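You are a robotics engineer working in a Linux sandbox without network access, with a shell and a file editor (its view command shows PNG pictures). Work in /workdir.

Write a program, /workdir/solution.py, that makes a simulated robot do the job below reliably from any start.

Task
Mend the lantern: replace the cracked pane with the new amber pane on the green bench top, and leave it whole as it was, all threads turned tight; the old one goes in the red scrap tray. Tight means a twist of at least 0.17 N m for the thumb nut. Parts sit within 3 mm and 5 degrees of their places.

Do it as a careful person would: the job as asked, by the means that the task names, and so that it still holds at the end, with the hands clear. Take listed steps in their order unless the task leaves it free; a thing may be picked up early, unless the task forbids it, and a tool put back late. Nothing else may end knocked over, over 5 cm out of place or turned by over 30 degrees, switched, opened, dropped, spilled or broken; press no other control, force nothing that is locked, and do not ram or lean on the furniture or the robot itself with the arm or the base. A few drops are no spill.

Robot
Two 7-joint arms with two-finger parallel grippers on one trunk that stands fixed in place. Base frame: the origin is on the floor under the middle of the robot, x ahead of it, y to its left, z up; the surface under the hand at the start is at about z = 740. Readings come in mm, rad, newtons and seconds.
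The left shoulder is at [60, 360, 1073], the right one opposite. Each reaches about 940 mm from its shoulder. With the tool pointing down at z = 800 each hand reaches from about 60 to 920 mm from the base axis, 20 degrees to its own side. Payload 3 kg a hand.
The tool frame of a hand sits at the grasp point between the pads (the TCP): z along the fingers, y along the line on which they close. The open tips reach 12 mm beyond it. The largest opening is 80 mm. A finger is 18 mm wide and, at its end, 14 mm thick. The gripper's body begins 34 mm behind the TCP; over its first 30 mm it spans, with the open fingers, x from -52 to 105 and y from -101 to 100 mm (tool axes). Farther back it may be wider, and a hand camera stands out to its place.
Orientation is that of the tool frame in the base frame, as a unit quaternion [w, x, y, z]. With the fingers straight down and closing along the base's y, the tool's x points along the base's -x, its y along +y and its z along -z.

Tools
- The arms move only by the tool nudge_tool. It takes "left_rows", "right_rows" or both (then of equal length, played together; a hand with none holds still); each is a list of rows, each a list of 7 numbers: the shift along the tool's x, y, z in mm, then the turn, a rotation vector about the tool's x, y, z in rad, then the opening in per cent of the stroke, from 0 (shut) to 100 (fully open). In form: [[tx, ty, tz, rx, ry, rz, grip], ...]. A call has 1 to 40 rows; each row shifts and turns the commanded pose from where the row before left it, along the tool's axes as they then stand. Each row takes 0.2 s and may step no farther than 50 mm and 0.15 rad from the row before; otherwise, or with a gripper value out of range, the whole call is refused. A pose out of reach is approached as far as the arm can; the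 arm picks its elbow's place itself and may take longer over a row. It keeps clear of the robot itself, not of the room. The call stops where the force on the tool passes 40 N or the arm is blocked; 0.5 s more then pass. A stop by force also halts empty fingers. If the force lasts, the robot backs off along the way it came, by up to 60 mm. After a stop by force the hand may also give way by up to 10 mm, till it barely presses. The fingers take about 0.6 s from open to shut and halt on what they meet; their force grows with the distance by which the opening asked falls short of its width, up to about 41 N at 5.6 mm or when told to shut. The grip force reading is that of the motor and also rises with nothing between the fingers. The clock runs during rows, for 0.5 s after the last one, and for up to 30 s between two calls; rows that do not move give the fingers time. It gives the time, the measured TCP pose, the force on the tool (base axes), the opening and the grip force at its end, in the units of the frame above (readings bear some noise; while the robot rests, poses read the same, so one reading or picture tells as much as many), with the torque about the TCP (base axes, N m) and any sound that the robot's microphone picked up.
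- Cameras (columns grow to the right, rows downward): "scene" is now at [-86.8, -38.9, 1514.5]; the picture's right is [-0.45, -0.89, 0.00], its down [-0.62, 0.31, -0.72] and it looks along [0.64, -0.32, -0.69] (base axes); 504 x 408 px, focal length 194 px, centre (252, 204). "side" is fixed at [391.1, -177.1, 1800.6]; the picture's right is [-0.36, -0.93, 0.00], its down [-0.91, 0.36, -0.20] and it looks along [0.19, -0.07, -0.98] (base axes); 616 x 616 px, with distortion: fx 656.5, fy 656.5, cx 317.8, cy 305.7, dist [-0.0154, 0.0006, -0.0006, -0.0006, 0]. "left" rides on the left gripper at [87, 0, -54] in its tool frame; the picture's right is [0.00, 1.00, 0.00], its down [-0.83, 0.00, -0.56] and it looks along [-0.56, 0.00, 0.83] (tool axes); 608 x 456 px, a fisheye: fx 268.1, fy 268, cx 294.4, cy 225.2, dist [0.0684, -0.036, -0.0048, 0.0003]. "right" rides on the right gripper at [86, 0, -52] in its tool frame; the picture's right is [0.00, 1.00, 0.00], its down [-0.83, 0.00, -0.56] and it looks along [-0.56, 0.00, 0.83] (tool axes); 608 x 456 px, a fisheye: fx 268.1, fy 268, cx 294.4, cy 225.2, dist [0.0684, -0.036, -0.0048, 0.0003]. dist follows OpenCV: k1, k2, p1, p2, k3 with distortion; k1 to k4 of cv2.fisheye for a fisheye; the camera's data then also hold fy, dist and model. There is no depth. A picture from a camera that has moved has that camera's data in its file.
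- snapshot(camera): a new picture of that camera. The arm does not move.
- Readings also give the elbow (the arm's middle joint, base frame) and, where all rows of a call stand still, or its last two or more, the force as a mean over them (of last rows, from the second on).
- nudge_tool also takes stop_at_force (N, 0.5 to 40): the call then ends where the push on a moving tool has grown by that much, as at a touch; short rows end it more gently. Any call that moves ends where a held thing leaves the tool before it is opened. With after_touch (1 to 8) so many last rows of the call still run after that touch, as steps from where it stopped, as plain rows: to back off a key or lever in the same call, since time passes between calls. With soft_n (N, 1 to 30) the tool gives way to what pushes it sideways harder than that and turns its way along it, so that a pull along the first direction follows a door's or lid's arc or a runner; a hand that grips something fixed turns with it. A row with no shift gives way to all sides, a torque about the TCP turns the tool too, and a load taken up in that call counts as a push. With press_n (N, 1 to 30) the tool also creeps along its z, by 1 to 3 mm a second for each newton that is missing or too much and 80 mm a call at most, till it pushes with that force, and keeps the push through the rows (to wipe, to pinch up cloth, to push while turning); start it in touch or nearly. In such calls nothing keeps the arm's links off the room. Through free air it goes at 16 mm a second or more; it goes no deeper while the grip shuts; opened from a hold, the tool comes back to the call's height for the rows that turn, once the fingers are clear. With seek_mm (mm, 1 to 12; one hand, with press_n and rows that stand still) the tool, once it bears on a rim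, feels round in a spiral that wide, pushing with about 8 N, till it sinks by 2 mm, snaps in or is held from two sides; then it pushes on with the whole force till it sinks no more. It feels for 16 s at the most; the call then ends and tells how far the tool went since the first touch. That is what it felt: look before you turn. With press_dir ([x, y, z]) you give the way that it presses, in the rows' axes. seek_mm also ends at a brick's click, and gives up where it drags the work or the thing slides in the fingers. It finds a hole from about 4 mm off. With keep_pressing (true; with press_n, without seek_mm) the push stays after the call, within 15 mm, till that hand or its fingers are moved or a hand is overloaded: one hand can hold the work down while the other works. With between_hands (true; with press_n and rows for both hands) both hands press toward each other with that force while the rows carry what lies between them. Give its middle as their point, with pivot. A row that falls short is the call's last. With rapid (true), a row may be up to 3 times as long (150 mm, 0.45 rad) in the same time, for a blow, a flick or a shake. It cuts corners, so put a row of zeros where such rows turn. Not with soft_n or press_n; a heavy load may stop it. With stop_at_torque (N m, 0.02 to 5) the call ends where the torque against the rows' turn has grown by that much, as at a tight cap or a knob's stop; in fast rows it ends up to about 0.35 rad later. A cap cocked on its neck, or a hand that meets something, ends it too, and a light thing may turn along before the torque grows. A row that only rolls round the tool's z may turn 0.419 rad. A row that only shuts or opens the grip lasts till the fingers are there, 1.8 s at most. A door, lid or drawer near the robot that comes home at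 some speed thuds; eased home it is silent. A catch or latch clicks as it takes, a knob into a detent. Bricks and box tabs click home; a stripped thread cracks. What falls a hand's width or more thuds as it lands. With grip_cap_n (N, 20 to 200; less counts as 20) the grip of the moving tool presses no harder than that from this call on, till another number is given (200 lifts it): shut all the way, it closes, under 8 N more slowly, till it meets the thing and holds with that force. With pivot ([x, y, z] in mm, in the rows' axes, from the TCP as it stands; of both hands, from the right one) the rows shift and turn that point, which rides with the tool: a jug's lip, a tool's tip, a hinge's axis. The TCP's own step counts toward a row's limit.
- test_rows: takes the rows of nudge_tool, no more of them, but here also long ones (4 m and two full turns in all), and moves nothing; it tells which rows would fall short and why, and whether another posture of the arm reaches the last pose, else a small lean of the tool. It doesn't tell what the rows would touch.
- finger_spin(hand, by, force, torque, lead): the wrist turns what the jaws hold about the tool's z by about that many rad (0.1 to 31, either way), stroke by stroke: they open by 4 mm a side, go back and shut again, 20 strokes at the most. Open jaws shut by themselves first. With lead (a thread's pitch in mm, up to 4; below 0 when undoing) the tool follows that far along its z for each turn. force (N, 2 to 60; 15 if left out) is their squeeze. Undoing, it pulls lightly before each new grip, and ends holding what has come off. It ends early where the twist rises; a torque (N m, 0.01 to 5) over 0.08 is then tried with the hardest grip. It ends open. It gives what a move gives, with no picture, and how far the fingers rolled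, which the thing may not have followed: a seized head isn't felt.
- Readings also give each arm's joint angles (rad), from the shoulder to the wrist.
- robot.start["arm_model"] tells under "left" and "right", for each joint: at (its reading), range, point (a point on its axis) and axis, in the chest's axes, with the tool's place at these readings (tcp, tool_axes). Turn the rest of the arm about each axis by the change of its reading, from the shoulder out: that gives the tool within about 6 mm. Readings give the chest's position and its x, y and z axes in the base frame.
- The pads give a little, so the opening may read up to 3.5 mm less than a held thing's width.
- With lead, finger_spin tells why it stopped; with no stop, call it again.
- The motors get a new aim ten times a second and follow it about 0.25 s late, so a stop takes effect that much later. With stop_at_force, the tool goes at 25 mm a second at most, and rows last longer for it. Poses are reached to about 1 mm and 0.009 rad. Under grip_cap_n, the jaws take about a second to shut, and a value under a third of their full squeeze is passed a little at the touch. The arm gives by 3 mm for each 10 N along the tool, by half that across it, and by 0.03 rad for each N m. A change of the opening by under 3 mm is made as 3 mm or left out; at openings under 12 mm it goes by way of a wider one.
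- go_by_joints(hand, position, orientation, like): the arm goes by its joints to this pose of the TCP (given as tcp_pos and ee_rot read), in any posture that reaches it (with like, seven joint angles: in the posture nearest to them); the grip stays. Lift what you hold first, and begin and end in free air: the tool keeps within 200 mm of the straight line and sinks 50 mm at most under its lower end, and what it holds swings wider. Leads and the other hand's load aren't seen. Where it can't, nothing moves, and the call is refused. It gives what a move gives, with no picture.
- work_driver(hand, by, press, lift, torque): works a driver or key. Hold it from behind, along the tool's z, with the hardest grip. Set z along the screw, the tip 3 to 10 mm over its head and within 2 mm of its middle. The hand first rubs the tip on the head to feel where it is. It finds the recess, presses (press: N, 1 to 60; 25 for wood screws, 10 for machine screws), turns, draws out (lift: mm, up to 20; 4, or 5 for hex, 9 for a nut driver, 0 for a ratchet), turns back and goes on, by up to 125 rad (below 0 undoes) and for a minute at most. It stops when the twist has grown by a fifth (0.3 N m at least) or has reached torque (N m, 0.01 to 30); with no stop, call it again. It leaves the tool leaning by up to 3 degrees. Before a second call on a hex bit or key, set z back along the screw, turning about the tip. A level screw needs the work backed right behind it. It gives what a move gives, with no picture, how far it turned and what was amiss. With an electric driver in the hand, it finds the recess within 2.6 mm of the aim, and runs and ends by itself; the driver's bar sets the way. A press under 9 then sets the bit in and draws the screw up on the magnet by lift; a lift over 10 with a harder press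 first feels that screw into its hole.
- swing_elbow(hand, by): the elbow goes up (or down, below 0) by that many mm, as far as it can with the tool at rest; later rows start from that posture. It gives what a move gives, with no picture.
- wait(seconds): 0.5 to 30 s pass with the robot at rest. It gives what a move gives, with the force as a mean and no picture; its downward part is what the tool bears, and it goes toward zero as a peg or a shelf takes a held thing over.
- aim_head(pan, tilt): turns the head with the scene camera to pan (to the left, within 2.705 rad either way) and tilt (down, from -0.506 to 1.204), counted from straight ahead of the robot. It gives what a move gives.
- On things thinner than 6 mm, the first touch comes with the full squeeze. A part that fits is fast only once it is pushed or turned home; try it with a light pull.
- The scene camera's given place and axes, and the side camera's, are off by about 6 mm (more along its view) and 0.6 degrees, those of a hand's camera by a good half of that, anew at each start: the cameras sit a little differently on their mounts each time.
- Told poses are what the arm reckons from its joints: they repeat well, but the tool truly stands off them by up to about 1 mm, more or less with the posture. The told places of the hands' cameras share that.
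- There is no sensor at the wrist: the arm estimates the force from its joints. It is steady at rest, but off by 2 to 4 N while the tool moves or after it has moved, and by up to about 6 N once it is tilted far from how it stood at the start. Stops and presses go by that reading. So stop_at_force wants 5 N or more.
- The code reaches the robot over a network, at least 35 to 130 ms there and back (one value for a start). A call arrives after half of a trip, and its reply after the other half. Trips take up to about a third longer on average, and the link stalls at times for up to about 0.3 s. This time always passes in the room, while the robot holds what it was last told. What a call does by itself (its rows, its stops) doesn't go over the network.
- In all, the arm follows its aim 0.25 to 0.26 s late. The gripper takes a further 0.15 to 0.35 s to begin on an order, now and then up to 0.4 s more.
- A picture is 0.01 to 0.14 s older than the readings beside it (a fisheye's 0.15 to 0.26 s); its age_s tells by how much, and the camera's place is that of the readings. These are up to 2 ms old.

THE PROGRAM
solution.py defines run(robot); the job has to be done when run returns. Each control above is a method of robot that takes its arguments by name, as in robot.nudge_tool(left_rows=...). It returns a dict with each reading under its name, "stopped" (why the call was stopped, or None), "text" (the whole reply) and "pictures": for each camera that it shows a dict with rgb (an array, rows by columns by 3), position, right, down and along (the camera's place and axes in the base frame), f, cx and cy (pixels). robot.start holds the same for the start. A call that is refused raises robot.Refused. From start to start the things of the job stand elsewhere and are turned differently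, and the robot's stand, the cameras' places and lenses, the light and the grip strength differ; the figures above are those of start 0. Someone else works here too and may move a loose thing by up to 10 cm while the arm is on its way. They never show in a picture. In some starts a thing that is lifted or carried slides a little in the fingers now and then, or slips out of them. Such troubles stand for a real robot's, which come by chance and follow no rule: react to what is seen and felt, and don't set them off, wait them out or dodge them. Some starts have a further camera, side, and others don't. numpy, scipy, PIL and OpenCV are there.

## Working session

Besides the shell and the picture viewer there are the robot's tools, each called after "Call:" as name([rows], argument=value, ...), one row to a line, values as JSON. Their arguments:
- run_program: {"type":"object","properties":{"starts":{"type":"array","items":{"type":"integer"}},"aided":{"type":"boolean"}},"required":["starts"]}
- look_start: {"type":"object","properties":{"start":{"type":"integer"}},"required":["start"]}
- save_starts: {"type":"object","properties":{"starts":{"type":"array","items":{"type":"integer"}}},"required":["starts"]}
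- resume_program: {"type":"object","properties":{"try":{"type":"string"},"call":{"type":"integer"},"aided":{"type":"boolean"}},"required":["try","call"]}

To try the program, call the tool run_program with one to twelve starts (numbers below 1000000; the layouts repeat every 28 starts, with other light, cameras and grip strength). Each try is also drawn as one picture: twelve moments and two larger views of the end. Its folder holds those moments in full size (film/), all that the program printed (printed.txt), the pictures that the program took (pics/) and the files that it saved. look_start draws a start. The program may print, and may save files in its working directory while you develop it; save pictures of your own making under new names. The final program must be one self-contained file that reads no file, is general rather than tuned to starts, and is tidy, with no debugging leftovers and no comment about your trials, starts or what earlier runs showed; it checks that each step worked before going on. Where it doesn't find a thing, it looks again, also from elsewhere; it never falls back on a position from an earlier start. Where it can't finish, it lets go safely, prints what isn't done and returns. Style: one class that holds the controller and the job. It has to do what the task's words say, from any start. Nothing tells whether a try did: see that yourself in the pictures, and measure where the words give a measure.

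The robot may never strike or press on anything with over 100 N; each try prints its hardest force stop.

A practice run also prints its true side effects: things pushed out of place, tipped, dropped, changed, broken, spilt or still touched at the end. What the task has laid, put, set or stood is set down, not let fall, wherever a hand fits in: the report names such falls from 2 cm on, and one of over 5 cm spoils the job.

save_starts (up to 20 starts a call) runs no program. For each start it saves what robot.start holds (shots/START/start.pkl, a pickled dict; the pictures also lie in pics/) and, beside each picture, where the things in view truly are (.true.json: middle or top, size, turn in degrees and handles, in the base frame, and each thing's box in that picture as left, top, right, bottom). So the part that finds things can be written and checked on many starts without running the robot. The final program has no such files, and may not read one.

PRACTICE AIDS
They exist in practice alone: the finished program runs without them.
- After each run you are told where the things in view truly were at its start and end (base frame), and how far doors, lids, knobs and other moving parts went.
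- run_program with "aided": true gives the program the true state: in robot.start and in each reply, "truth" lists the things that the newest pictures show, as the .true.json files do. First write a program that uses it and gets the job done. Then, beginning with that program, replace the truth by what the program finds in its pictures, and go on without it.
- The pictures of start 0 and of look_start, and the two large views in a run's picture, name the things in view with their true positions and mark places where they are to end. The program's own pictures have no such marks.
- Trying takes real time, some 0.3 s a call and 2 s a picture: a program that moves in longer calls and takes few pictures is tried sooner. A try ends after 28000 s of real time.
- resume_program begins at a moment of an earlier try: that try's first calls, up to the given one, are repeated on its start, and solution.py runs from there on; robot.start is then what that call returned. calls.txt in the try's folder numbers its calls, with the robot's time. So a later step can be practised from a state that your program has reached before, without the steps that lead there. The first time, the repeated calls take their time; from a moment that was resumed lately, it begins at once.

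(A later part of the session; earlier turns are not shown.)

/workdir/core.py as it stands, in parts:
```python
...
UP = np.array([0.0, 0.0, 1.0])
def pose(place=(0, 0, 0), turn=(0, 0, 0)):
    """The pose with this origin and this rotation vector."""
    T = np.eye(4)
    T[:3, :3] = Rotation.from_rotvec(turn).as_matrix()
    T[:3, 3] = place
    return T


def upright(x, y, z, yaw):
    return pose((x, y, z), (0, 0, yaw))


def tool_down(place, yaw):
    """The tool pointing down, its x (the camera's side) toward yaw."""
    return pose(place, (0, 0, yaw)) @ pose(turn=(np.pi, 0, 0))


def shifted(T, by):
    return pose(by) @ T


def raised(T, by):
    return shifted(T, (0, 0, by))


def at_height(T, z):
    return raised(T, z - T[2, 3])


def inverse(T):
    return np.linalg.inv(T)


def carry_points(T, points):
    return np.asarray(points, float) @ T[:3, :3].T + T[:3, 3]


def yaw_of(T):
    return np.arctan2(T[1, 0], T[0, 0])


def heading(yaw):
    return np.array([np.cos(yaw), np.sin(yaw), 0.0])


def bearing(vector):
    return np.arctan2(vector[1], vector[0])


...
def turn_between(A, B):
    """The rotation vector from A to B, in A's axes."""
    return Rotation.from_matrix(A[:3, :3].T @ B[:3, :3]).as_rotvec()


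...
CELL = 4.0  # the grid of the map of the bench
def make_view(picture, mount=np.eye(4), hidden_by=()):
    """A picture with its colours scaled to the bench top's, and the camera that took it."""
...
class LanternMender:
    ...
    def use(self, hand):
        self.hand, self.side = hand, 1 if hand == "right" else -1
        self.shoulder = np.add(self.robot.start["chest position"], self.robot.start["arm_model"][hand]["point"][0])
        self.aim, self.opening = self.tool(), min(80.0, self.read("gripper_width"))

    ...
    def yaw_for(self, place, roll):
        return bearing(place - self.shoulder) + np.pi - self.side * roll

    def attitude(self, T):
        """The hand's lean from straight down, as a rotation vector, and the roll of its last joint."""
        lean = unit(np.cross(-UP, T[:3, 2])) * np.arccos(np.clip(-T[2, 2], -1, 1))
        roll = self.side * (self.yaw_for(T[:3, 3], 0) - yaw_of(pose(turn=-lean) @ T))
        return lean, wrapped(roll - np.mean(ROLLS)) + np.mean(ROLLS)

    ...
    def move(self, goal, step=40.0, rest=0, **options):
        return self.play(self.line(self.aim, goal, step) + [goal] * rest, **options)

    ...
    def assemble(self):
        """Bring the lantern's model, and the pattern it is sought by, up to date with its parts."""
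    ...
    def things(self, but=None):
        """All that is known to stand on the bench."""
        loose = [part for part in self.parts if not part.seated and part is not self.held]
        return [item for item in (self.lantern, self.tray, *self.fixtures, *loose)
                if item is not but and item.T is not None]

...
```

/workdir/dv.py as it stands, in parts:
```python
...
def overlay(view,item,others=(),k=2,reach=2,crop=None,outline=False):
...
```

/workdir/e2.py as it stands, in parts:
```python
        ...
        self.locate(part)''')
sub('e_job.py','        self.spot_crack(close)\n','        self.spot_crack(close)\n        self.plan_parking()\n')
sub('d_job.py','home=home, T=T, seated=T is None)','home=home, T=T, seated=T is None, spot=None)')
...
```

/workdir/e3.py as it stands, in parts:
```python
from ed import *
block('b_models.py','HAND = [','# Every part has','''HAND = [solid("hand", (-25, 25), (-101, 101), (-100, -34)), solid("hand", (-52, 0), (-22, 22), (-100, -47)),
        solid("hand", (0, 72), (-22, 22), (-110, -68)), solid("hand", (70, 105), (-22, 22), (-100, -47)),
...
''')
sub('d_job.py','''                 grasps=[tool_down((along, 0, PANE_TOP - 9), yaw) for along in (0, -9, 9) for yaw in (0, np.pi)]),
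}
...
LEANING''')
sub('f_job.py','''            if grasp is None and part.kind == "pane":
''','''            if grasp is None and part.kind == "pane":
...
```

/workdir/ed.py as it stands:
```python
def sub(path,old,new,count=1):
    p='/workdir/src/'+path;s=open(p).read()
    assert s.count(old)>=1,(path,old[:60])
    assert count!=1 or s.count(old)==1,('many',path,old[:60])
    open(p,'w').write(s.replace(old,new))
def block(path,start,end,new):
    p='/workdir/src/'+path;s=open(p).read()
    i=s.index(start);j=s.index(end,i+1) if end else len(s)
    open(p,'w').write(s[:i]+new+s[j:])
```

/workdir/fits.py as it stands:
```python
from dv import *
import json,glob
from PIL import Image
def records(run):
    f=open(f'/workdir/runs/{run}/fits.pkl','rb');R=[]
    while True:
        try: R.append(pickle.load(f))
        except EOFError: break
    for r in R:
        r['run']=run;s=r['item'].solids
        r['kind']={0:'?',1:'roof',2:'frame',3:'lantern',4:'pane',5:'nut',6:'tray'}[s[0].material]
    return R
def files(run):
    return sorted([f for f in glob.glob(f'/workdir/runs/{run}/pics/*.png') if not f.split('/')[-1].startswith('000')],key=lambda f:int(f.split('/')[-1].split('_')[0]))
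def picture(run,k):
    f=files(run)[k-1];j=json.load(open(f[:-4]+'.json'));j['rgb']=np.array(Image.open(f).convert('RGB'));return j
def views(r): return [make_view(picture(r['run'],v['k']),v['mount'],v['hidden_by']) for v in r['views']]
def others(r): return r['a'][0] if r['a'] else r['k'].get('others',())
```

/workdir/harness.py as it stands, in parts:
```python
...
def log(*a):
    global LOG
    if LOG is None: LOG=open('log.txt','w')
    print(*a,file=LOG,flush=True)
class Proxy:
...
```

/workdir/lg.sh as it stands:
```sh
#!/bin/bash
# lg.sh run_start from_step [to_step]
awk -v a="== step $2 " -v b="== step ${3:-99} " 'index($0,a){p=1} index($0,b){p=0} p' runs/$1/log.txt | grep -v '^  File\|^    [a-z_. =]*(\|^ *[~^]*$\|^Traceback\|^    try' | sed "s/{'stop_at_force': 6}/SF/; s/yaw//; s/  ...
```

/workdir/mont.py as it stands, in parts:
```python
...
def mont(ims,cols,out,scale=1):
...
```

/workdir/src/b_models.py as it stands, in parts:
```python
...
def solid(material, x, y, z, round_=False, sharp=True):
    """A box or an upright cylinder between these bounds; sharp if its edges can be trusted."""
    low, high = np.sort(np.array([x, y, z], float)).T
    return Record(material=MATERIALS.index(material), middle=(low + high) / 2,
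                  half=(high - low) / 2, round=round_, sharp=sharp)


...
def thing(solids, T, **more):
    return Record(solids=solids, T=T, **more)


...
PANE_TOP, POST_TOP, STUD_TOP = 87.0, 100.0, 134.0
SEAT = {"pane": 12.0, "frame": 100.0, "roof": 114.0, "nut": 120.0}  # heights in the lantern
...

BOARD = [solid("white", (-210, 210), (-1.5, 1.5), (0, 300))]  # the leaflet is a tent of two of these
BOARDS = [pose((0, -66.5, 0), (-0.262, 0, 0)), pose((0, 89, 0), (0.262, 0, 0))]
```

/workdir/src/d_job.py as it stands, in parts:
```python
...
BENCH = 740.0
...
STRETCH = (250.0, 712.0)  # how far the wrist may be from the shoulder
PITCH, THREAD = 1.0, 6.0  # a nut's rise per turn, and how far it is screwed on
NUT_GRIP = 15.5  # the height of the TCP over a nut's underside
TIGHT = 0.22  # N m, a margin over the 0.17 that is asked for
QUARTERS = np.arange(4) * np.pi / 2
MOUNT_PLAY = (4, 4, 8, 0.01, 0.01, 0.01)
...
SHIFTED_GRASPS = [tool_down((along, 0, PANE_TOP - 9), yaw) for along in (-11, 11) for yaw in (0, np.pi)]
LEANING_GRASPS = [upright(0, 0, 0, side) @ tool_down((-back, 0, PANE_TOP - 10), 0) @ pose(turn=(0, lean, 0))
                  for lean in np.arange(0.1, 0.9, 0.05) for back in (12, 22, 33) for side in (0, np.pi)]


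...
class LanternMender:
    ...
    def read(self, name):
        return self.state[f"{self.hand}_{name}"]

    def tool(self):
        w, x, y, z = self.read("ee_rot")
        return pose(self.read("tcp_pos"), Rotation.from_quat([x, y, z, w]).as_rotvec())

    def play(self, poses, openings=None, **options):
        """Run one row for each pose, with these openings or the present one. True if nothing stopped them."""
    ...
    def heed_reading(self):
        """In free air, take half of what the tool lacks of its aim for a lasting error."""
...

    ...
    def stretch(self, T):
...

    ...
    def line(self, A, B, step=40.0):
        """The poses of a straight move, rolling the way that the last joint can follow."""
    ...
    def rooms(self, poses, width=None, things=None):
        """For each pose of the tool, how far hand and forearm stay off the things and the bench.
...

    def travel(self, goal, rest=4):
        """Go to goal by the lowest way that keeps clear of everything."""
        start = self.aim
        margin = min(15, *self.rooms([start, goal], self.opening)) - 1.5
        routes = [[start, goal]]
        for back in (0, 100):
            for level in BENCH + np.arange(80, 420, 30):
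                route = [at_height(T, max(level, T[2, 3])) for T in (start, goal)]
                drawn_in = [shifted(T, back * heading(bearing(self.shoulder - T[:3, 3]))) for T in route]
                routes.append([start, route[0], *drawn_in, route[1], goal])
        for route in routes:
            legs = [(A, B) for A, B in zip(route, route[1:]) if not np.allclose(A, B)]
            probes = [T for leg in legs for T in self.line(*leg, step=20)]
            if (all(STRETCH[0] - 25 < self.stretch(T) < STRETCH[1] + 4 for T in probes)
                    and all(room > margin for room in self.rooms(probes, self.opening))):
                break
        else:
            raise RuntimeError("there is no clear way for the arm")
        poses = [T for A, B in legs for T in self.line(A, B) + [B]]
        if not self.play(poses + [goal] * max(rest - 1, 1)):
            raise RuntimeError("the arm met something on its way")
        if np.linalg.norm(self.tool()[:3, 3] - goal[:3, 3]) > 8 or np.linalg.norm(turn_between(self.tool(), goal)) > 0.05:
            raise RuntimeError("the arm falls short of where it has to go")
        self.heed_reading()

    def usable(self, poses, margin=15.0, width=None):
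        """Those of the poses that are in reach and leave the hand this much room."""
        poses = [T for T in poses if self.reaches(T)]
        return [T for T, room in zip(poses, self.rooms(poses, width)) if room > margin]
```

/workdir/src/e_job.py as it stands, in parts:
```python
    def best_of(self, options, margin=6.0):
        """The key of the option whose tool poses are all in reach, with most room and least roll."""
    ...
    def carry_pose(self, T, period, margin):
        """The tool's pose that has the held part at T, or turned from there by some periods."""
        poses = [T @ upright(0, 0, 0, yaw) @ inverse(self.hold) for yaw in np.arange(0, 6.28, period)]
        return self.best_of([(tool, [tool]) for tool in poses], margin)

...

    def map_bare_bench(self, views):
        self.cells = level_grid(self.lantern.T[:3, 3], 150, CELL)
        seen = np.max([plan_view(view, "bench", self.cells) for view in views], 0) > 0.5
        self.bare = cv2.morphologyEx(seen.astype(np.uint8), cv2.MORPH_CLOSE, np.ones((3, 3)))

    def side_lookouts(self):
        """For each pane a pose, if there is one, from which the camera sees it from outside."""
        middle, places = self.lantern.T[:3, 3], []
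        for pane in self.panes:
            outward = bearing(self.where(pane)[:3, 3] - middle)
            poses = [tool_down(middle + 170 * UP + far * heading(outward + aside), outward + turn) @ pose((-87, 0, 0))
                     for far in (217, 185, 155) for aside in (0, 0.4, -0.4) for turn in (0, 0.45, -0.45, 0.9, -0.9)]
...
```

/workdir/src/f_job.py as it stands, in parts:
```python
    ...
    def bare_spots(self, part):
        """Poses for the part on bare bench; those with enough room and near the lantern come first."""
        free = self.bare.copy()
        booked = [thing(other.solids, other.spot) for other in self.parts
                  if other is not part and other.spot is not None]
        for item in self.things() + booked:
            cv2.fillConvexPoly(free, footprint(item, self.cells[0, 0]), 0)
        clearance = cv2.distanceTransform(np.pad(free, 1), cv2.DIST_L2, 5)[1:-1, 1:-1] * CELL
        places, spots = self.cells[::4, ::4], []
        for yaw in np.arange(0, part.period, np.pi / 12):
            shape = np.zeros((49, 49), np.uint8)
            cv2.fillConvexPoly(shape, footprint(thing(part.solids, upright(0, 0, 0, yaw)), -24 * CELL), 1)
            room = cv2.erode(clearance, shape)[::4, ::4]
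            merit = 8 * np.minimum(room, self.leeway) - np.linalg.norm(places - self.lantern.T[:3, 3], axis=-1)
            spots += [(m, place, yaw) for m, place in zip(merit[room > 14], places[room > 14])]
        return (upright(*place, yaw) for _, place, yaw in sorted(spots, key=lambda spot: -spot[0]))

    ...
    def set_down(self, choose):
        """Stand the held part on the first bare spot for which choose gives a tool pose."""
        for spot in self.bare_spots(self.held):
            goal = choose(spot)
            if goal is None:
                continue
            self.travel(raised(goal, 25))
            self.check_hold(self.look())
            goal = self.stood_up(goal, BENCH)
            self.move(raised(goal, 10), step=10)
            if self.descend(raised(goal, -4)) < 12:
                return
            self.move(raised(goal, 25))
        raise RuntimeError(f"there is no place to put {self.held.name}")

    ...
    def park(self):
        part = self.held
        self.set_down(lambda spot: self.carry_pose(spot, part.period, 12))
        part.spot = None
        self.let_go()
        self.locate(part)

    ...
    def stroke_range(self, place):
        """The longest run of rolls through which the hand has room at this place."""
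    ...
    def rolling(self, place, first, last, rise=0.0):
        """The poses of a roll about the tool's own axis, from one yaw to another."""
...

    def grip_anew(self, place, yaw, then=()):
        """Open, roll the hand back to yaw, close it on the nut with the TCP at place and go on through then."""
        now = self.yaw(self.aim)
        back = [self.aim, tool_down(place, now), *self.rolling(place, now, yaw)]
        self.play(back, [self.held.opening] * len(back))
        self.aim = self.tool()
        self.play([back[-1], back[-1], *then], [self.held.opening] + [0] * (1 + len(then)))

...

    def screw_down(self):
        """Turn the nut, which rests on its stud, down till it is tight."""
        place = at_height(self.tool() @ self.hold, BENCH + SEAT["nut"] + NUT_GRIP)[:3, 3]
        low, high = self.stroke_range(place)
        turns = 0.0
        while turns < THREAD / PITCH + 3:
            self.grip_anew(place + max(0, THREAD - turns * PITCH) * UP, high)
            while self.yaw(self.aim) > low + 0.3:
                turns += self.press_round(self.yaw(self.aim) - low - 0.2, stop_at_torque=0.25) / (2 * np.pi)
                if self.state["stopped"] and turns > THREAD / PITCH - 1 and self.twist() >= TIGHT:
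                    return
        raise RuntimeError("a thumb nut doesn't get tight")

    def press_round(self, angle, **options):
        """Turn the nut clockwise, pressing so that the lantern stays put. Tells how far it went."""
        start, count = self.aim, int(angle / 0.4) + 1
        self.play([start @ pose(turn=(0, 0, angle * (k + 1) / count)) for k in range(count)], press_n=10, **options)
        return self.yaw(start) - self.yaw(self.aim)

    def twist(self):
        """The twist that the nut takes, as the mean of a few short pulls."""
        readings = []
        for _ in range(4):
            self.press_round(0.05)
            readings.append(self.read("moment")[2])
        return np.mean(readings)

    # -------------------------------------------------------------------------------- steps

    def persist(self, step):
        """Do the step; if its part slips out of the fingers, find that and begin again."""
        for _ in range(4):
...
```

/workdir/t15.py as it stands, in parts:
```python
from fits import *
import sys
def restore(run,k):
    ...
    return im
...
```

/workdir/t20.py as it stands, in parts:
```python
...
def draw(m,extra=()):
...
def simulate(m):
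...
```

View /workdir/my/m.png

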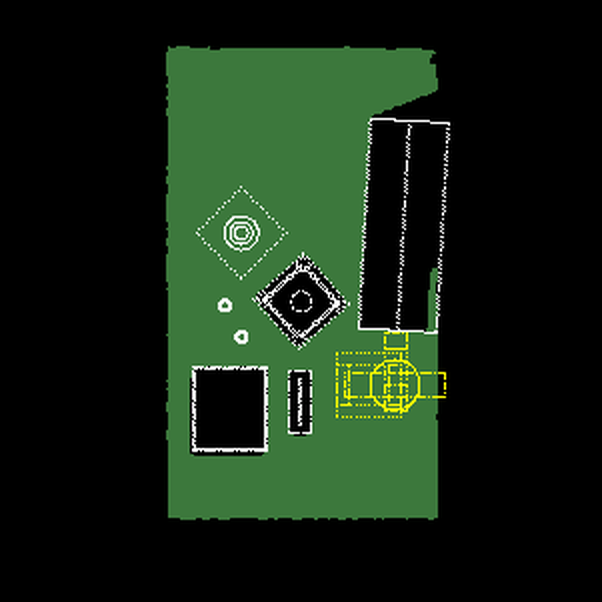

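```bash
cd /workdir && cat > e4.py <<'E'
from ed import *
sub('d_job.py','''LEANING_GRASPS = [upright(0, 0, 0, side) @ tool_down((-back, 0, PANE_TOP - 10), 0) @ pose(turn=(0, lean, 0))
                  for lean in np.arange(0.1, 0.9, 0.05) for back in (12, 22, 33) for side in (0, np.pi)]''',
'''LEANING_GRASPS = [upright(0, 0, 0, side) @ tool_down((-back, 0, PANE_TOP - 10), 0) @ pose(turn=(0, lean, 0))
                  @ upright(0, 0, 0, turn) for lean in np.arange(0.1, 0.9, 0.05) for back in (12, 22, 33)
                  for side in (0, np.pi) for turn in (0, np.pi)]''')
sub('b_models.py','BOARD = [','ROOM_WALL = [solid("white", (-600, 600), (0, 10), (0, 500))]\nBOARD = [')
sub('e_job.py','''np.ones((3, 3)))

''','''np.ones((3, 3)))
        middle, sides, angle = cv2.minAreaRect(self.cells[cv2.erode(self.bare, np.ones((7, 7))) > 0][:, :2].astype(np.float32))
        back = heading(np.radians(angle) + np.pi / 2 * (sides[0] > sides[1]))
        back *= np.sign(back[:2] @ middle)
        edge = np.array([*middle, BENCH]) + back * (min(sides) / 2 + 3 * CELL)
        self.fixtures.append(thing(ROOM_WALL, upright(*edge, bearing(back) - np.pi / 2)))

''')
sub('e_job.py','''    def map_bare_bench(self, views):
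''','''    def map_bare_bench(self, views):
        """Note where any of the views shows bare bench, and that a wall rises from its back edge."""
''')
block('d_job.py','    def travel(','    def usable(','''    def route(self, goal):
        """The poses of the lowest way to goal that keeps clear of everything, if there is one."""
        start = self.aim
        margin = min(15, *self.rooms([start, goal], self.opening)) - 1.5
        routes = [[start, goal]]
        for back in (0, 100):
            for level in BENCH + np.arange(80, 420, 30):
                over = [at_height(T, max(level, T[2, 3])) for T in (start, goal)]
                drawn_in = [shifted(T, back * heading(bearing(self.shoulder - T[:3, 3]))) for T in over]
                routes.append([start, over[0], *drawn_in, over[1], goal])
        for route in routes:
            legs = [(A, B) for A, B in zip(route, route[1:]) if not np.allclose(A, B)]
            probes = [T for leg in legs for T in self.line(*leg, step=20)]
            if (all(STRETCH[0] - 25 < self.stretch(T) < STRETCH[1] + 4 for T in probes)
                    and all(room > margin for room in self.rooms(probes, self.opening))):
                return [T for A, B in legs for T in self.line(A, B) + [B]] + [goal] * 3
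        return None

    def travel(self, goal):
        route = self.route(goal)
        if route is None:
            raise RuntimeError("there is no clear way for the arm")
        if not self.play(route):
            raise RuntimeError("the arm met something on its way")
        if np.linalg.norm(self.tool()[:3, 3] - goal[:3, 3]) > 8 or np.linalg.norm(turn_between(self.tool(), goal)) > 0.05:
            raise RuntimeError("the arm falls short of where it has to go")
        self.heed_reading()

''')
sub('f_job.py','''            if goal is None:
                continue
            self.travel(raised(goal, 25))''','''            if goal is None or self.route(raised(goal, 25)) is None:
                continue
            self.travel(raised(goal, 25))''')
sub('e_job.py','return self.best_of([(tool, [tool]) for tool in poses], margin)','return self.best_of([(tool, [tool, raised(tool, 60)]) for tool in poses], margin)')
sub('f_job.py','part.period, 12))','part.period, 18))')
sub('f_job.py','''            merit = 8 * np.minimum(room, self.leeway) - np.linalg.norm(places - self.lantern.T[:3, 3], axis=-1)
''','''            merit = 8 * np.minimum(room, self.leeway) - remoteness
''')
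sub('f_job.py','''        places, spots = self.cells[::4, ::4], []
''','''        places, spots = self.cells[::4, ::4], []
        remoteness = (np.linalg.norm(places - self.lantern.T[:3, 3], axis=-1)
                      + np.maximum(np.linalg.norm((places - self.shoulder)[..., :2], axis=-1), 600))
''')
block('f_job.py','    def screw_down(','    # -------------------------------------------------------------------------------- steps','''    def screw_down(self):
        """Run the nut down its stud, the last of the way in short pulls, till it is tight.

        The twist reads with much noise and with an offset, which is learnt while the nut runs freely.
        surplus sums up by how much the latest pulls were stronger than the twist that is asked for."""
        place = at_height(self.tool() @ self.hold, BENCH + SEAT["nut"] + NUT_GRIP)[:3, 3]
        low, high = self.stroke_range(place)
        turns, surplus, pulls, idle, left = 0.0, 0.0, 0, [], 0.0
        while surplus < SURPLUS:
            if turns > THREAD / PITCH + 3:
                raise RuntimeError("a thumb nut doesn't get tight")
            if left < 0.1:
                self.grip_anew(place + max(0, THREAD - turns * PITCH) * UP, high)
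            before = self.yaw(self.aim)
            to_go = (THREAD / PITCH - 0.3 - turns) * 2 * np.pi
            if to_go > 0.1 and pulls == 0 and surplus == 0:
                pulls = 0 if self.press_round(place, min(before - low, to_go), stop_at_torque=0.32) else 6
                idle += [self.read("moment")[2]] * (pulls == 0)
            else:
                self.press_round(place, PULL)
                surplus = max(0.0, surplus + self.read("moment")[2] - np.median(idle or 0) - TIGHT)
                pulls = max(0, pulls - 1)
            turns += (before - self.yaw(self.aim)) / (2 * np.pi)
            left = self.yaw(self.aim) - low

    def press_round(self, place, angle, **options):
        """Turn the nut at place clockwise, pressing on it so that the lantern stays put."""
        yaw = self.yaw(self.aim)
        return self.play(self.rolling(np.array([*place[:2], self.aim[2, 3]]), yaw, yaw - angle), press_n=10, **options)

''')
sub('d_job.py','TIGHT = 0.22  # N m, a margin over the 0.17 that is asked for\n','TIGHT = 0.17  # N m\nPULL, SURPLUS = 0.06, 0.35  # a nut\'s last turn goes in steps this short, till they sum up to this much over TIGHT\n')
sub('f_job.py','back = [self.aim, tool_down(place, now), *self.rolling(place, now, yaw)]','back = [self.aim, tool_down(place + UP, now), *self.rolling(place + UP, now, yaw)]')
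sub('f_job.py','self.play([back[-1], back[-1], *then],','self.play([tool_down(place, yaw)] * 2 + list(then),')
E
python3 e4.py && ./build.sh && cat > t22.py <<'E'
from t20 import *
ims=[]
for s in (0,3,9,12):
    m=restore(f'029_start{s}',1)
    run=f'029_start{s}';R=records(run)
    n=[r for r in R if len(r['views'])>2 and r['kind']=='lantern'][0]['views'][-1]['k']
    m.map_bare_bench([make_view(picture(run,k),m.mount) for k in range(3,n+1)])
    simulate(m);im=draw.__globals__
    w=m.fixtures.pop();im=draw(m).copy()
    c=m.cells[0,0];a,b=[(int((p[0]-c[0])/4),300-int((p[1]-c[1])/4)) for p in carry_points(w.T,[(-600,0,0),(600,0,0)])];cv2.line(im,a,b,(255,0,0));ims.append(im)
mont(ims,4,'my/m.png',1.2)
E
python3 t22.py
```

```text
plan 36 0.3 0.3 3.5 0.1 0.5 
plan 36 0.4 3.5 3.9 0.2 0.2 
plan 36 0.2 0.5 0.5 0.1 0.1 
plan 36 0.2 1.5 0.5 0.1 0.1 
```

View /workdir/my/m.png

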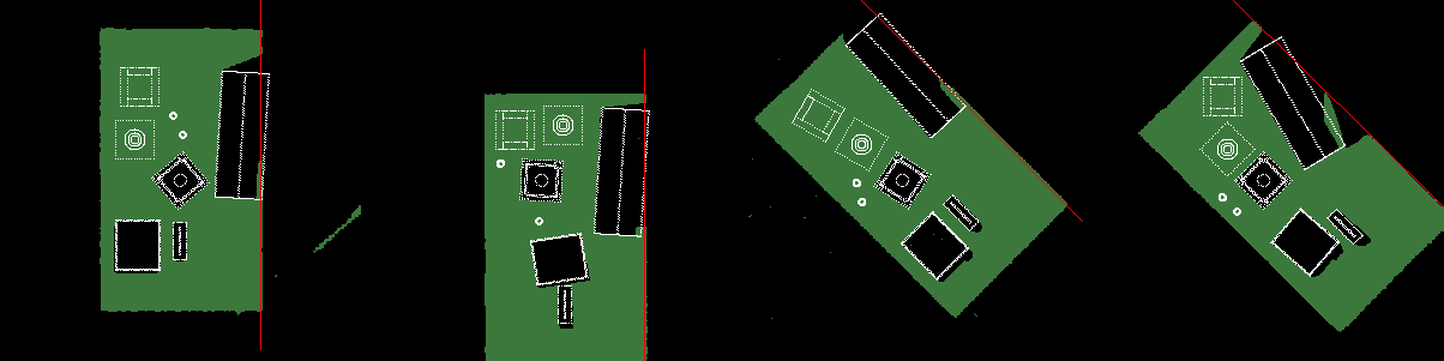

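Call:
run_program(starts=[0,9,24,20], aided=true)

```text
start 0: the program ran to its end; ended at 482 s after 264 calls; force stops 0; side effects: ln pane4 is still touched; picture: runs/030_start0/film.png
truly, at the start (base frame, mm): white lantern middle [621.0, -303.0, 807.0], turned -50.0 degrees; amber pane middle [588.0, -264.0, 795.0], turned 40.0 degrees; amber pane middle [620.0, -505.0, 791.0], turned -90.0 degrees; lantern frame middle [621.0, -303.0, 847.0], turned -50.0 degrees; lantern roof middle [621.0, -303.0, 878.0], turned -50.0 degrees; thumb nut middle [548.0, -297.0, 871.0], turned -50.0 degrees; thumb nut middle [695.0, -309.0, 871.0], turned -50.0 degrees; cracked pane middle [582.0, -337.0, 795.0], turned -50.0 degrees; red scrap tray top [480.0, -520.0, 744.0], turned -90.0 degrees; red scrap tray middle [480.0, -520.0, 752.0], turned -90.0 degrees
truly, at the end (base frame, mm): white lantern middle [616.0, -300.0, 807.0], turned -52.0 degrees; amber pane middle [657.0, -268.0, 795.0], turned -52.0 degrees; amber pane middle [584.0, -259.0, 795.0], turned 38.0 degrees; amber pane middle [648.0, -342.0, 795.0], turned 38.0 degrees; amber pane middle [576.0, -335.0, 894.0], turned 129.0 degrees; lantern frame middle [438.0, -327.0, 747.0], turned -90.0 degrees; lantern roof middle [486.0, -152.0, 764.0], turned -61.0 degrees; thumb nut middle [582.0, -70.0, 751.0], turned 41.0 degrees; thumb nut middle [630.0, -135.0, 751.0], turned -115.0 degrees; cracked pane middle [480.0, -529.0, 746.0], turned 1.0 degrees; red scrap tray top [480.0, -520.0, 744.0], turned -90.0 degrees; red scrap tray middle [480.0, -520.0, 752.0], turned -90.0 degrees; leaflet middle [815.0, -152.0, 885.0], turned -93.0 degrees
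Stopped: the new pane doesn't go into its place. Not done: put in the new pane, put on the frame, put on the roof, screw on the first nut, screw on the second nut, draw back.

start 9: the program ran to its end; ended at 333 s after 146 calls; force stops 0; side effects: none; picture: runs/030_start9/film.png
truly, at the start (base frame, mm): white lantern middle [669.0, 48.0, 807.0], turned -33.0 degrees; amber pane middle [626.0, 76.0, 795.0], turned 57.0 degrees; amber pane middle [866.0, -60.0, 791.0], turned -45.0 degrees; lantern frame middle [669.0, 48.0, 847.0], turned -33.0 degrees; lantern roof middle [669.0, 48.0, 878.0], turned -33.0 degrees; thumb nut middle [597.0, 33.0, 871.0], turned -33.0 degrees; thumb nut middle [741.0, 63.0, 871.0], turned -33.0 degrees; cracked pane middle [641.0, 4.0, 795.0], turned -33.0 degrees; red scrap tray top [778.0, -170.0, 744.0], turned -45.0 degrees; leaflet middle [670.0, 388.0, 885.0], turned -48.0 degrees; light switch rocker middle [520.0, 662.0, 1193.0], turned to 7.0 degrees (shut -7.0, open 7.0); red scrap tray middle [778.0, -170.0, 752.0], turned -45.0 degrees
truly, at the end (base frame, mm): white lantern middle [668.0, 47.0, 807.0], turned -33.0 degrees; amber pane middle [696.0, 90.0, 795.0], turned -33.0 degrees; amber pane middle [624.0, 75.0, 795.0], turned 57.0 degrees; amber pane middle [712.0, 18.0, 795.0], turned 58.0 degrees; amber pane middle [866.0, -60.0, 791.0], turned -45.0 degrees; lantern frame middle [391.0, 264.0, 747.0], turned -30.0 degrees; lantern roof middle [533.0, 167.0, 764.0], turned -30.0 degrees; thumb nut middle [486.0, 55.0, 751.0], turned 108.0 degrees; thumb nut middle [518.0, -9.0, 751.0], turned 130.0 degrees; cracked pane middle [789.0, -177.0, 746.0], turned -120.0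 degrees; red scrap tray top [778.0, -170.0, 744.0], turned -45.0 degrees; red scrap tray middle [778.0, -170.0, 752.0], turned -45.0 degrees
truly, parts that move: light switch rocker turns from -7 (shut) to 7 (open) degrees: 7 at the start, 7 to 7 on the way, 7 at the end
Stopped: the new pane is out of reach. Not done: put in the new pane, put on the frame, put on the roof, screw on the first nut, screw on the second nut, draw back.

start 24: the program ran to its end; ended at 302 s after 134 calls; force stops 0; side effects: ln cracked is still touched; picture: runs/030_start24/film.png
truly, at the start (base frame, mm): white lantern middle [707.0, 69.0, 807.0], turned -74.0 degrees; amber pane middle [693.0, 119.0, 795.0], turned 16.0 degrees; amber pane middle [722.0, 19.0, 795.0], turned 16.0 degrees; amber pane middle [902.0, -25.0, 791.0], turned -45.0 degrees; lantern frame middle [707.0, 69.0, 847.0], turned -74.0 degrees; lantern roof middle [707.0, 69.0, 878.0], turned -74.0 degrees; thumb nut middle [643.0, 105.0, 871.0], turned -74.0 degrees; thumb nut middle [772.0, 34.0, 871.0], turned -74.0 degrees; cracked pane middle [657.0, 55.0, 795.0], turned -74.0 degrees; red scrap tray top [813.0, -134.0, 744.0], turned -45.0 degrees; leaflet middle [741.0, 317.0, 885.0], turned -51.0 degrees; red scrap tray middle [813.0, -134.0, 752.0], turned -45.0 degrees
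truly, at the end (base frame, mm): white lantern middle [706.0, 70.0, 807.0], turned -73.0 degrees; amber pane middle [755.0, 85.0, 795.0], turned -73.0 degrees; amber pane middle [690.0, 119.0, 795.0], turned 17.0 degrees; amber pane middle [721.0, 20.0, 795.0], turned 17.0 degrees; amber pane middle [902.0, -25.0, 791.0], turned -45.0 degrees; lantern frame middle [442.0, 333.0, 747.0], turned -45.0 degrees; lantern roof middle [587.0, 221.0, 764.0], turned -150.0 degrees; thumb nut middle [522.0, 93.0, 751.0], turned 62.0 degrees; thumb nut middle [571.0, 44.0, 751.0], turned 106.0 degrees; cracked pane middle [656.0, 55.0, 893.0], turned -73.0 degrees; red scrap tray top [813.0, -134.0, 744.0], turned -45.0 degrees; leaflet middle [741.0, 317.0, 885.0], turned -51.0 degrees; red scrap tray middle [813.0, -134.0, 752.0], turned -45.0 degrees
Stopped: the scrap tray is out of reach. Not done: put the cracked pane in the tray, put in the new pane, put on the frame, put on the roof, screw on the first nut, screw on the second nut, draw back.

start 20: the program ran to its end; ended at 387 s after 184 calls; force stops 0; side effects: none; picture: runs/030_start20/film.png
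truly, at the start (base frame, mm): white lantern middle [480.0, -256.0, 807.0], turned -119.0 degrees; amber pane middle [505.0, -211.0, 795.0], turned -29.0 degrees; amber pane middle [455.0, -302.0, 795.0], turned -29.0 degrees; amber pane middle [570.0, -605.0, 791.0], turned -90.0 degrees; lantern frame middle [480.0, -256.0, 847.0], turned -119.0 degrees; lantern roof middle [480.0, -256.0, 878.0], turned -119.0 degrees; thumb nut middle [459.0, -186.0, 871.0], turned -119.0 degrees; thumb nut middle [500.0, -327.0, 871.0], turned -119.0 degrees; cracked pane middle [434.0, -231.0, 795.0], turned -119.0 degrees; red scrap tray top [430.0, -620.0, 744.0], turned -90.0 degrees; leaflet middle [667.0, -238.0, 885.0], turned -93.0 degrees; red scrap tray middle [430.0, -620.0, 752.0], turned -90.0 degrees
truly, at the end (base frame, mm): white lantern middle [423.0, -188.0, 807.0], turned -142.0 degrees; amber pane middle [455.0, -229.0, 795.0], turned -142.0 degrees; amber pane middle [464.0, -156.0, 795.0], turned -52.0 degrees; amber pane middle [382.0, -220.0, 795.0], turned -52.0 degrees; amber pane middle [391.0, -147.0, 795.0], turned 38.0 degrees; lantern frame middle [423.0, -187.0, 847.0], turned -142.0 degrees; lantern roof middle [505.0, -39.0, 764.0], turned -100.0 degrees; thumb nut middle [385.0, -115.0, 751.0], turned -106.0 degrees; thumb nut middle [333.0, -156.0, 751.0], turned -75.0 degrees; cracked pane middle [444.0, -617.0, 746.0], turned 104.0 degrees; red scrap tray top [430.0, -620.0, 744.0], turned -90.0 degrees; leaflet middle [667.0, -238.0, 885.0], turned -93.0 degrees; red scrap tray middle [430.0, -620.0, 752.0], turned -90.0 degrees
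Stopped: the roof is out of reach. Not done: put on the roof, screw on the first nut, screw on the second nut, draw back.
```

```bash
cd /workdir && sed -i 's/| grep -v/| sed "s\/ \\[cracked pane [^]]*\\] [^]]*\\]\/\/" | grep -v/' lg.sh && W=150 ./lg.sh 030_start0 6 | head -48; grep -E "find |==" runs/030_start20/log.txt | cut -c1-80
```

```text
== step 6 put in the new pane call 197 t 397 real 408 cpu 25
 > take the new pane 
  #198 [401] 20  p[620.3, -504.7, 860.5] F[-2.0, 0.1, 1.2] Mz0.07 w22.4 q7 -1.651
  #199 snap
    fit pane 1v share 0.69 n79 (620.8,-512.2,748.0 90.8) moved[ 0.45 -7.77  0.  ] err[ 0.83 -7.2   0.5 ] 0.8
  #200 [403] 5  p[620.6, -512.0, 860.4] F[-2.8, 0.7, 1.0] Mz0.16 w22.4 q7 -1.667
  #201 snap
    fit pane 1v share 0.52 n59 (621.0,-515.2,748.0 91.3) moved[ 0.2  -2.99  0.  ] err[  1.03 -10.19   0.5 ] 1.3
  #202 [404] 2  p[620.8, -515.3, 851.8] F[-1.3, 0.9, 0.5] Mz-0.01 w22.4 q7 -1.67
  #203 [406] 6 SF p[621.3, -515.0, 825.9] F[-1.2, 0.4, 1.5] Mz0.05 w22.4 q7 -1.651
  #204 [407] 1  p[621.2, -515.1, 825.0] F[-1.3, 0.2, 1.0] Mz-0.04 w4.5 q7 -1.649
 > lift
  #205 [409] 4  p[620.2, -515.6, 853.3] F[-1.5, -0.1, 0.3] Mz-0.03 w4.5 q7 -1.676
 > seat 
  #206 [415] 25  p[585.9, -338.1, 928.4] F[-1.3, -1.2, -1.0] Mz-0.11 w4.5 q7 0.911
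  #207 snap
 > check_hold 
    fit pane 1v share 0.69 n53 (586.5,-338.1,850.2 -48.0 tilt0.2) moved[ 0.87 -0.9  -0.28] err[-6.58  7.75 -1.27] 0.0 tilt1
    fit pane 1v share 0.92 n72 (594.5,-346.8,850.3 -48.0 tilt5.3) moved[ 8.79 -9.63 -0.21] err[-1.37  1.98 -1.39] -0.0 tilt1
    hold [-12.41   0.07  78.08] [0.148, 0.001, -3.136]
    fit white lantern 1v share 0.81 n432 (623.8,-301.8,740.0 132.1) moved[-0.12  0.21  0.  ] err[-0.25  0.19  0.  ] 0.1
  #208 [416] 2  p[581.3, -332.7, 923.1] F[0.1, -0.9, -0.2] Mz-0.01 w4.5 q7 0.836
 > lower  
  #209 [418] 6 SF p[581.6, -332.9, 913.0] F[-1.6, -1.1, 4.1] Mz-0.01 w4.5 q7 0.836
  #210 [419] 16 SF p[581.7, -332.9, 913.0] F[-1.2, -1.2, 2.5] Mz-0.1 w4.5 q7 0.834 row 2: force
  #211 [420] 40 SF p[582.0, -332.9, 913.2] F[-1.6, -2.6, 1.7] Mz-0.07 w4.5 q7 0.838 row 3: force
 < lower False
  #212 [421] 2  p[581.5, -333.0, 928.6] F[-1.4, -0.8, 0.8] Mz-0.19 w4.5 q7 0.834
  #213 [422] 5  p[581.4, -333.0, 928.5] F[-1.4, -0.8, 1.0] Mz-0.17 w4.5 q7 0.834
  #214 snap
 > check_hold 
    fit pane 1v share 0.93 n65 (585.7,-337.1,849.4 -47.8 tilt0.1) moved[ 0.64 -0.65 -0.16] err[-0.33  0.83 -1.05] 0.2 tilt6
    fit pane 1v share 0.93 n66 (585.2,-336.4,848.6 -47.8 tilt1.5) moved[ 0.07  0.03 -0.97] err[-0.13  0.65 -1.88] 0.2 tilt6
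    hold [-13.33   0.11  78.15] [-0.147, -0.004, 3.137]
    fit white lantern 1v share 0.86 n454 (623.7,-301.9,740.0 132.1) moved[-0.02 -0.12  0.  ] err[-0.27  0.07  0.  ] 0.1
  #215 [424] 2  p[580.8, -332.3, 923.1] F[-1.5, -0.8, 0.8] Mz-0.1 w4.5 q7 0.855
 > lower  
  #216 [425] 6 SF p[581.1, -332.8, 913.1] F[-0.1, -1.8, 2.5] Mz0.09 w4.5 q7 0.85
  #217 [426] 16 SF p[580.9, -332.6, 913.1] F[-0.4, -1.2, 2.6] Mz-0.11 w4.5 q7 0.852 row 2: force
  #218 [428] 40 SF p[581.2, -332.7, 913.1] F[-1.5, -1.4, 1.9] Mz-0.19 w4.5 q7 0.85 row 3: force
 < lower False
  #219 [428] 2  p[580.7, -332.7, 928.9] F[-1.0, -0.5, 0.4] Mz0.0 w4.5 q7 0.848
  #220 [430] 5  p[580.8, -333.0, 928.5] F[-0.9, -1.3, -0.2] Mz0.0 w4.5 q7 0.829
  #221 snap
 > check_hold 
    fit pane 1v share 0.91 n67 (585.5,-337.6,849.3 -47.7 tilt0.3) moved[ 0.31 -0.48 -0.17] err[ 0.35  0.27 -1.22] 0.3 tilt6
    fit pane 1v share 0.96 n107 (584.4,-336.6,848.5 -47.7 tilt1.9) moved[-0.76  0.48 -0.92] err[ 0.28  0.26 -2.  ] 0.3 tilt6
    hold [-13.91   0.01  78.26] [0.146, -0.0, -3.137]
== step 0 find the things call 0 t 0 real 0 cpu 0
== step 1 take off the first nut call 29 t 46 real 59 cpu 12
== step 2 take off the second nut call 63 t 147 real 167 cpu 15
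== step 3 take off the roof call 98 t 246 real 264 cpu 17
== step 4 take off the frame call 113 t 269 real 284 cpu 19
== step 5 put the cracked pane in the tray call 127 t 291 real 302 cpu 20
== step 6 put in the new pane call 147 t 327 real 332 cpu 22
 > find the lantern
== step 7 put on the frame call 167 t 360 real 367 cpu 24
== step 8 put on the roof call 184 t 387 real 393 cpu 25
    self.take(part, None if part.kind == "nut" else self.lantern.T @ part.home)
== end call 184 t 387 real 393 cpu 25
```

```bash
cd /workdir && cat > t23.py <<'E'
from fits import *
ims=[]
for run in ('030_start0','030_start20'):
    R=[r for r in records(run) if r['kind']=='pane' and len(r['views'])==1]
    for r in (R[0],[r for r in R if 'axes' in r['k']][0]):
        v=views(r)[0];t=min([t for t in r['truth'] if t['name']=='amber pane'],key=lambda t:np.linalg.norm(np.array(t['centre'])-carry_points(r['r'].T,(0,0,43))))
        im=overlay(v,thing(PANE,r['r'].T),others(r),k=2,reach=3)
        ims.append(im[100:800,400:800])
mont(ims,4,'my/m.png')
E
python3 t23.py
```

```text
(no output)
```

View /workdir/my/m.png

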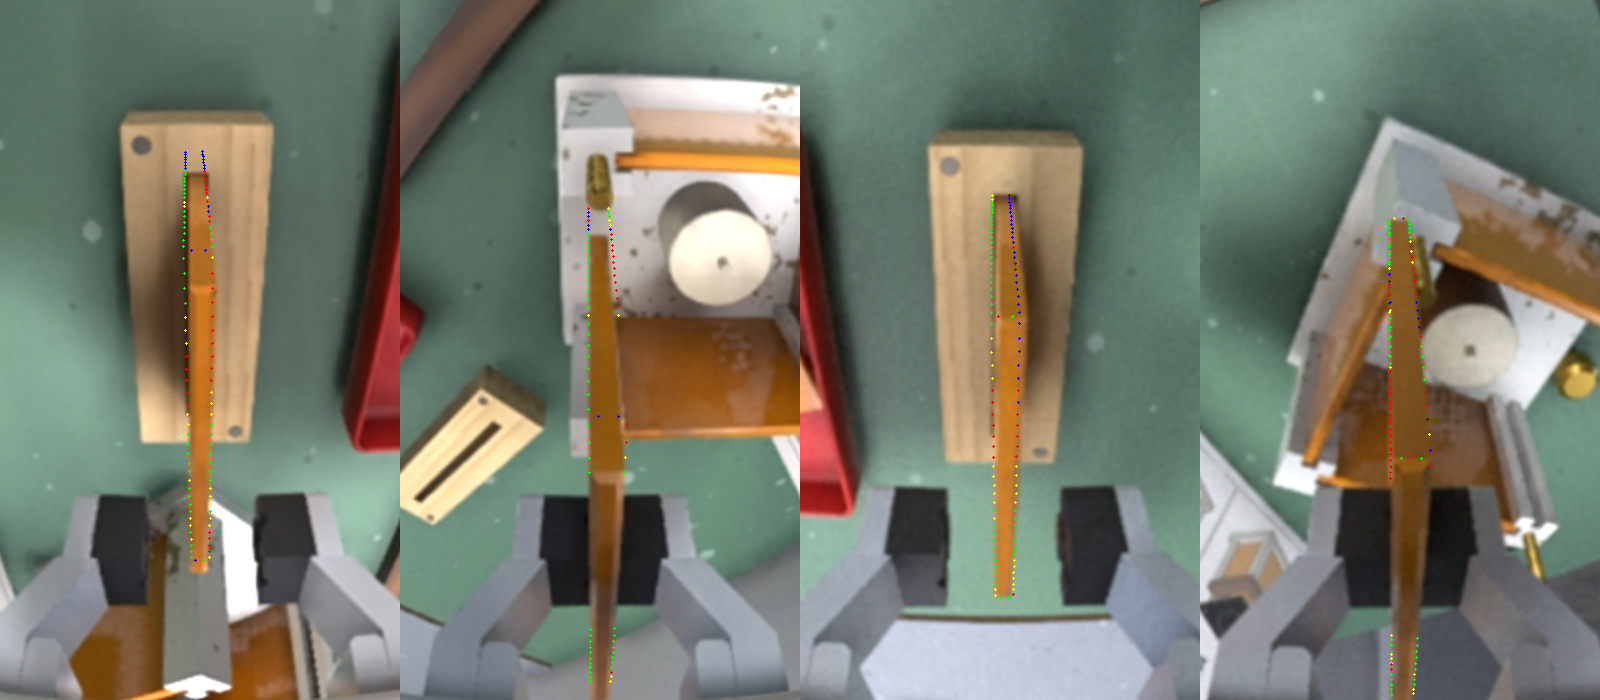

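```bash
cd /workdir && cat > t22.py <<'E'
from t20 import *
for run in ('030_start9','030_start24'):
    m=restore(run,5);part=m.new_pane
    L=[(m.stretch(part.T@G),G) for G in LEANING_GRASPS if ROLLS[0]<m.attitude(part.T@G)[1]<ROLLS[1]]
    for s,G in sorted(L,key=lambda e:e[0])[:60:4]:
        T=part.T@G;print(run[-2:],'lean %.2f'%np.arccos(-G[2,2]),G[0,3].round(),'str %.0f'%s,'roll %.2f'%m.attitude(T)[1],'room %.1f'%next(m.rooms([T])),[round(next(m.rooms([T],things=[t]))) for t in m.things()])
print([getattr(t,'name','f') for t in m.things()])
m.hold=inverse(m.old_pane.grasps[0]);m.old_pane.seated=False;m.assemble();m.held=m.old_pane
O=[]
for yaw in yaw_of(m.tray.T)+np.arange(0,6.28,np.pi/12):
    foot=upright(*m.tray.T[:2,3],BENCH+5.5,yaw)@pose((0,42,0),(0.66,0,0))
    for turn in (0,np.pi):
        T=foot@upright(0,0,0,turn)@inverse(m.hold);O.append((round(m.stretch(T)),round(m.attitude(T)[1],2),round(next(m.rooms([T])),1)))
print(sorted(O)[:10])
E
python3 t22.py
```

```text
t9 lean 0.85 -33.0 str 687 roll -0.32 room -8.8 [-9, 37, 37, 37, 37, 37, 37, 37, 37, 37, 17]
t9 lean 0.85 -22.0 str 697 roll -0.32 room -2.2 [-2, 37, 37, 37, 37, 37, 37, 37, 37, 37, 9]
t9 lean 0.60 -33.0 str 702 roll -0.32 room -5.8 [-6, 65, 65, 65, 65, 65, 65, 65, 65, 65, 18]
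t9 lean 0.65 -22.0 str 708 roll -0.32 room -1.5 [-1, 59, 59, 59, 59, 59, 59, 59, 59, 59, 11]
t9 lean 0.60 -22.0 str 712 roll -0.32 room 3.3 [3, 65, 65, 65, 65, 65, 65, 65, 65, 65, 12]
t9 lean 0.65 -12.0 str 717 roll -0.32 room 5.2 [7, 59, 59, 59, 59, 59, 59, 59, 59, 59, 5]
t9 lean 0.55 -12.0 str 726 roll -0.32 room 7.4 [16, 70, 70, 70, 70, 70, 70, 70, 70, 70, 7]
t9 lean 0.40 -22.0 str 733 roll -0.32 room 15.2 [15, 82, 87, 87, 83, 87, 87, 87, 87, 87, 15]
t9 lean 0.40 -12.0 str 743 roll -0.32 room 11.7 [25, 82, 87, 87, 83, 87, 87, 87, 87, 87, 12]
t9 lean 0.20 -33.0 str 753 roll -0.32 room 20.6 [21, 88, 110, 110, 89, 110, 110, 110, 110, 110, 22]
t9 lean 0.20 -22.0 str 763 roll -0.32 room 19.3 [31, 88, 110, 110, 89, 110, 110, 110, 110, 110, 19]
t9 lean 0.20 -12.0 str 773 roll -0.32 room 18.4 [40, 88, 110, 110, 89, 110, 110, 110, 110, 110, 18]
t9 lean 0.10 12.0 str 851 roll -0.31 room 21.3 [85, 91, 116, 116, 92, 116, 116, 116, 116, 116, 21]
t9 lean 0.10 33.0 str 871 roll -0.30 room 22.9 [105, 91, 116, 116, 92, 116, 116, 116, 116, 116, 23]
t9 lean 0.25 12.0 str 882 roll -0.31 room 16.8 [97, 87, 112, 112, 88, 112, 112, 112, 112, 112, 17]
24 lean 0.85 -33.0 str 705 roll -0.37 room -7.3 [-7, 37, 26, 37, 37, 37, 37, 37, 37, 37, 17]
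24 lean 0.85 -22.0 str 715 roll -0.37 room -5.5 [-6, 37, 35, 37, 37, 37, 37, 37, 37, 37, 9]
24 lean 0.60 -33.0 str 720 roll -0.37 room 5.3 [5, 65, 38, 64, 65, 65, 65, 65, 65, 65, 18]
24 lean 0.65 -22.0 str 726 roll -0.37 room 8.6 [9, 59, 40, 59, 59, 59, 59, 59, 59, 59, 11]
24 lean 0.60 -22.0 str 730 roll -0.37 room 10.2 [10, 65, 41, 65, 65, 65, 65, 65, 65, 65, 12]
24 lean 0.45 -33.0 str 735 roll -0.37 room 11.9 [12, 80, 42, 68, 81, 82, 82, 82, 82, 82, 19]
24 lean 0.55 -12.0 str 744 roll -0.37 room 7.4 [14, 70, 46, 70, 70, 70, 70, 70, 70, 70, 7]
24 lean 0.40 -22.0 str 752 roll -0.37 room 14.4 [14, 82, 46, 78, 83, 87, 87, 87, 87, 87, 15]
24 lean 0.40 -12.0 str 761 roll -0.37 room 11.7 [15, 82, 50, 81, 83, 87, 87, 87, 87, 87, 12]
24 lean 0.20 -33.0 str 771 roll -0.37 room 18.7 [19, 88, 49, 82, 89, 110, 110, 110, 110, 110, 22]
24 lean 0.20 -22.0 str 781 roll -0.37 room 18.5 [18, 88, 52, 92, 89, 110, 110, 110, 110, 110, 19]
24 lean 0.20 -12.0 str 790 roll -0.37 room 18.4 [22, 88, 56, 96, 89, 110, 110, 110, 110, 110, 18]
24 lean 0.10 12.0 str 867 roll -0.36 room 21.3 [52, 91, 85, 115, 92, 116, 116, 116, 116, 116, 21]
24 lean 0.10 33.0 str 887 roll -0.35 room 22.9 [71, 91, 102, 116, 92, 116, 116, 116, 116, 116, 23]
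24 lean 0.25 12.0 str 898 roll -0.36 room 16.8 [64, 87, 95, 112, 88, 112, 112, 112, 112, 112, 17]
['the lantern', 'the scrap tray', 'f', 'f', 'f', 'f', 'a thumb nut', 'a thumb nut', 'the roof', 'the frame', 'the new pane']
[(715, np.float64(-1.51), np.float64(12.6)), (715, np.float64(1.63), np.float64(12.6)), (717, np.float64(-1.78), np.float64(18.7)), (717, np.float64(1.36), np.float64(18.7)), (719, np.float64(-1.25), np.float64(7.1)), (719, np.float64(1.89), np.float64(7.1)), (724, np.float64(-2.04), np.float64(13.0)), (724, np.float64(1.1), np.float64(13.0)), (729, np.float64(-0.99), np.float64(7.1)), (729, np.float64(2.15), np.float64(7.1))]
```

```bash
cd /workdir && cat > solution.py <<'E'
import sys;sys.path.insert(0,'/workdir')
import harness,core,pickle
from core import *
def run(robot):
    P=harness.Proxy(robot);m=LanternMender(P);P.m=m
    harness.log(robot.start['arm_model']['left']['range'],robot.start['arm_model']['right']['range'])
    m.use('left');p=np.array([600,150,1100.]);m.move(tool_down(p,m.yaw_for(p,-2.9)),rest=2)
    for xy in ((866,81),(866,-60),(902,-25)):
        W=upright(*xy,748,-np.pi/4)
        for lean in (0.3,0.5,0.6,0.7,0.8):
            T=W@tool_down((-33,0,77),0)@pose(turn=(0,lean,0))
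            rows=[];A=m.aim
            for B in m.line(m.aim,raised(T,60))+[T]:
                rows.append(np.round([*(inverse(A)@B)[:3,3],*turn_between(A,B),100],5).tolist());A=B
            o=robot.test_rows(left_rows=rows)
            t=[l[:260] for l in o['text'].split('\n') if l and not l.startswith(('left_','right_','time_s','chest','head'))]
            harness.log(xy,lean,round(m.stretch(T)),round(m.attitude(T)[1],2),len(rows),t)
E
```

```text
(no output)
```

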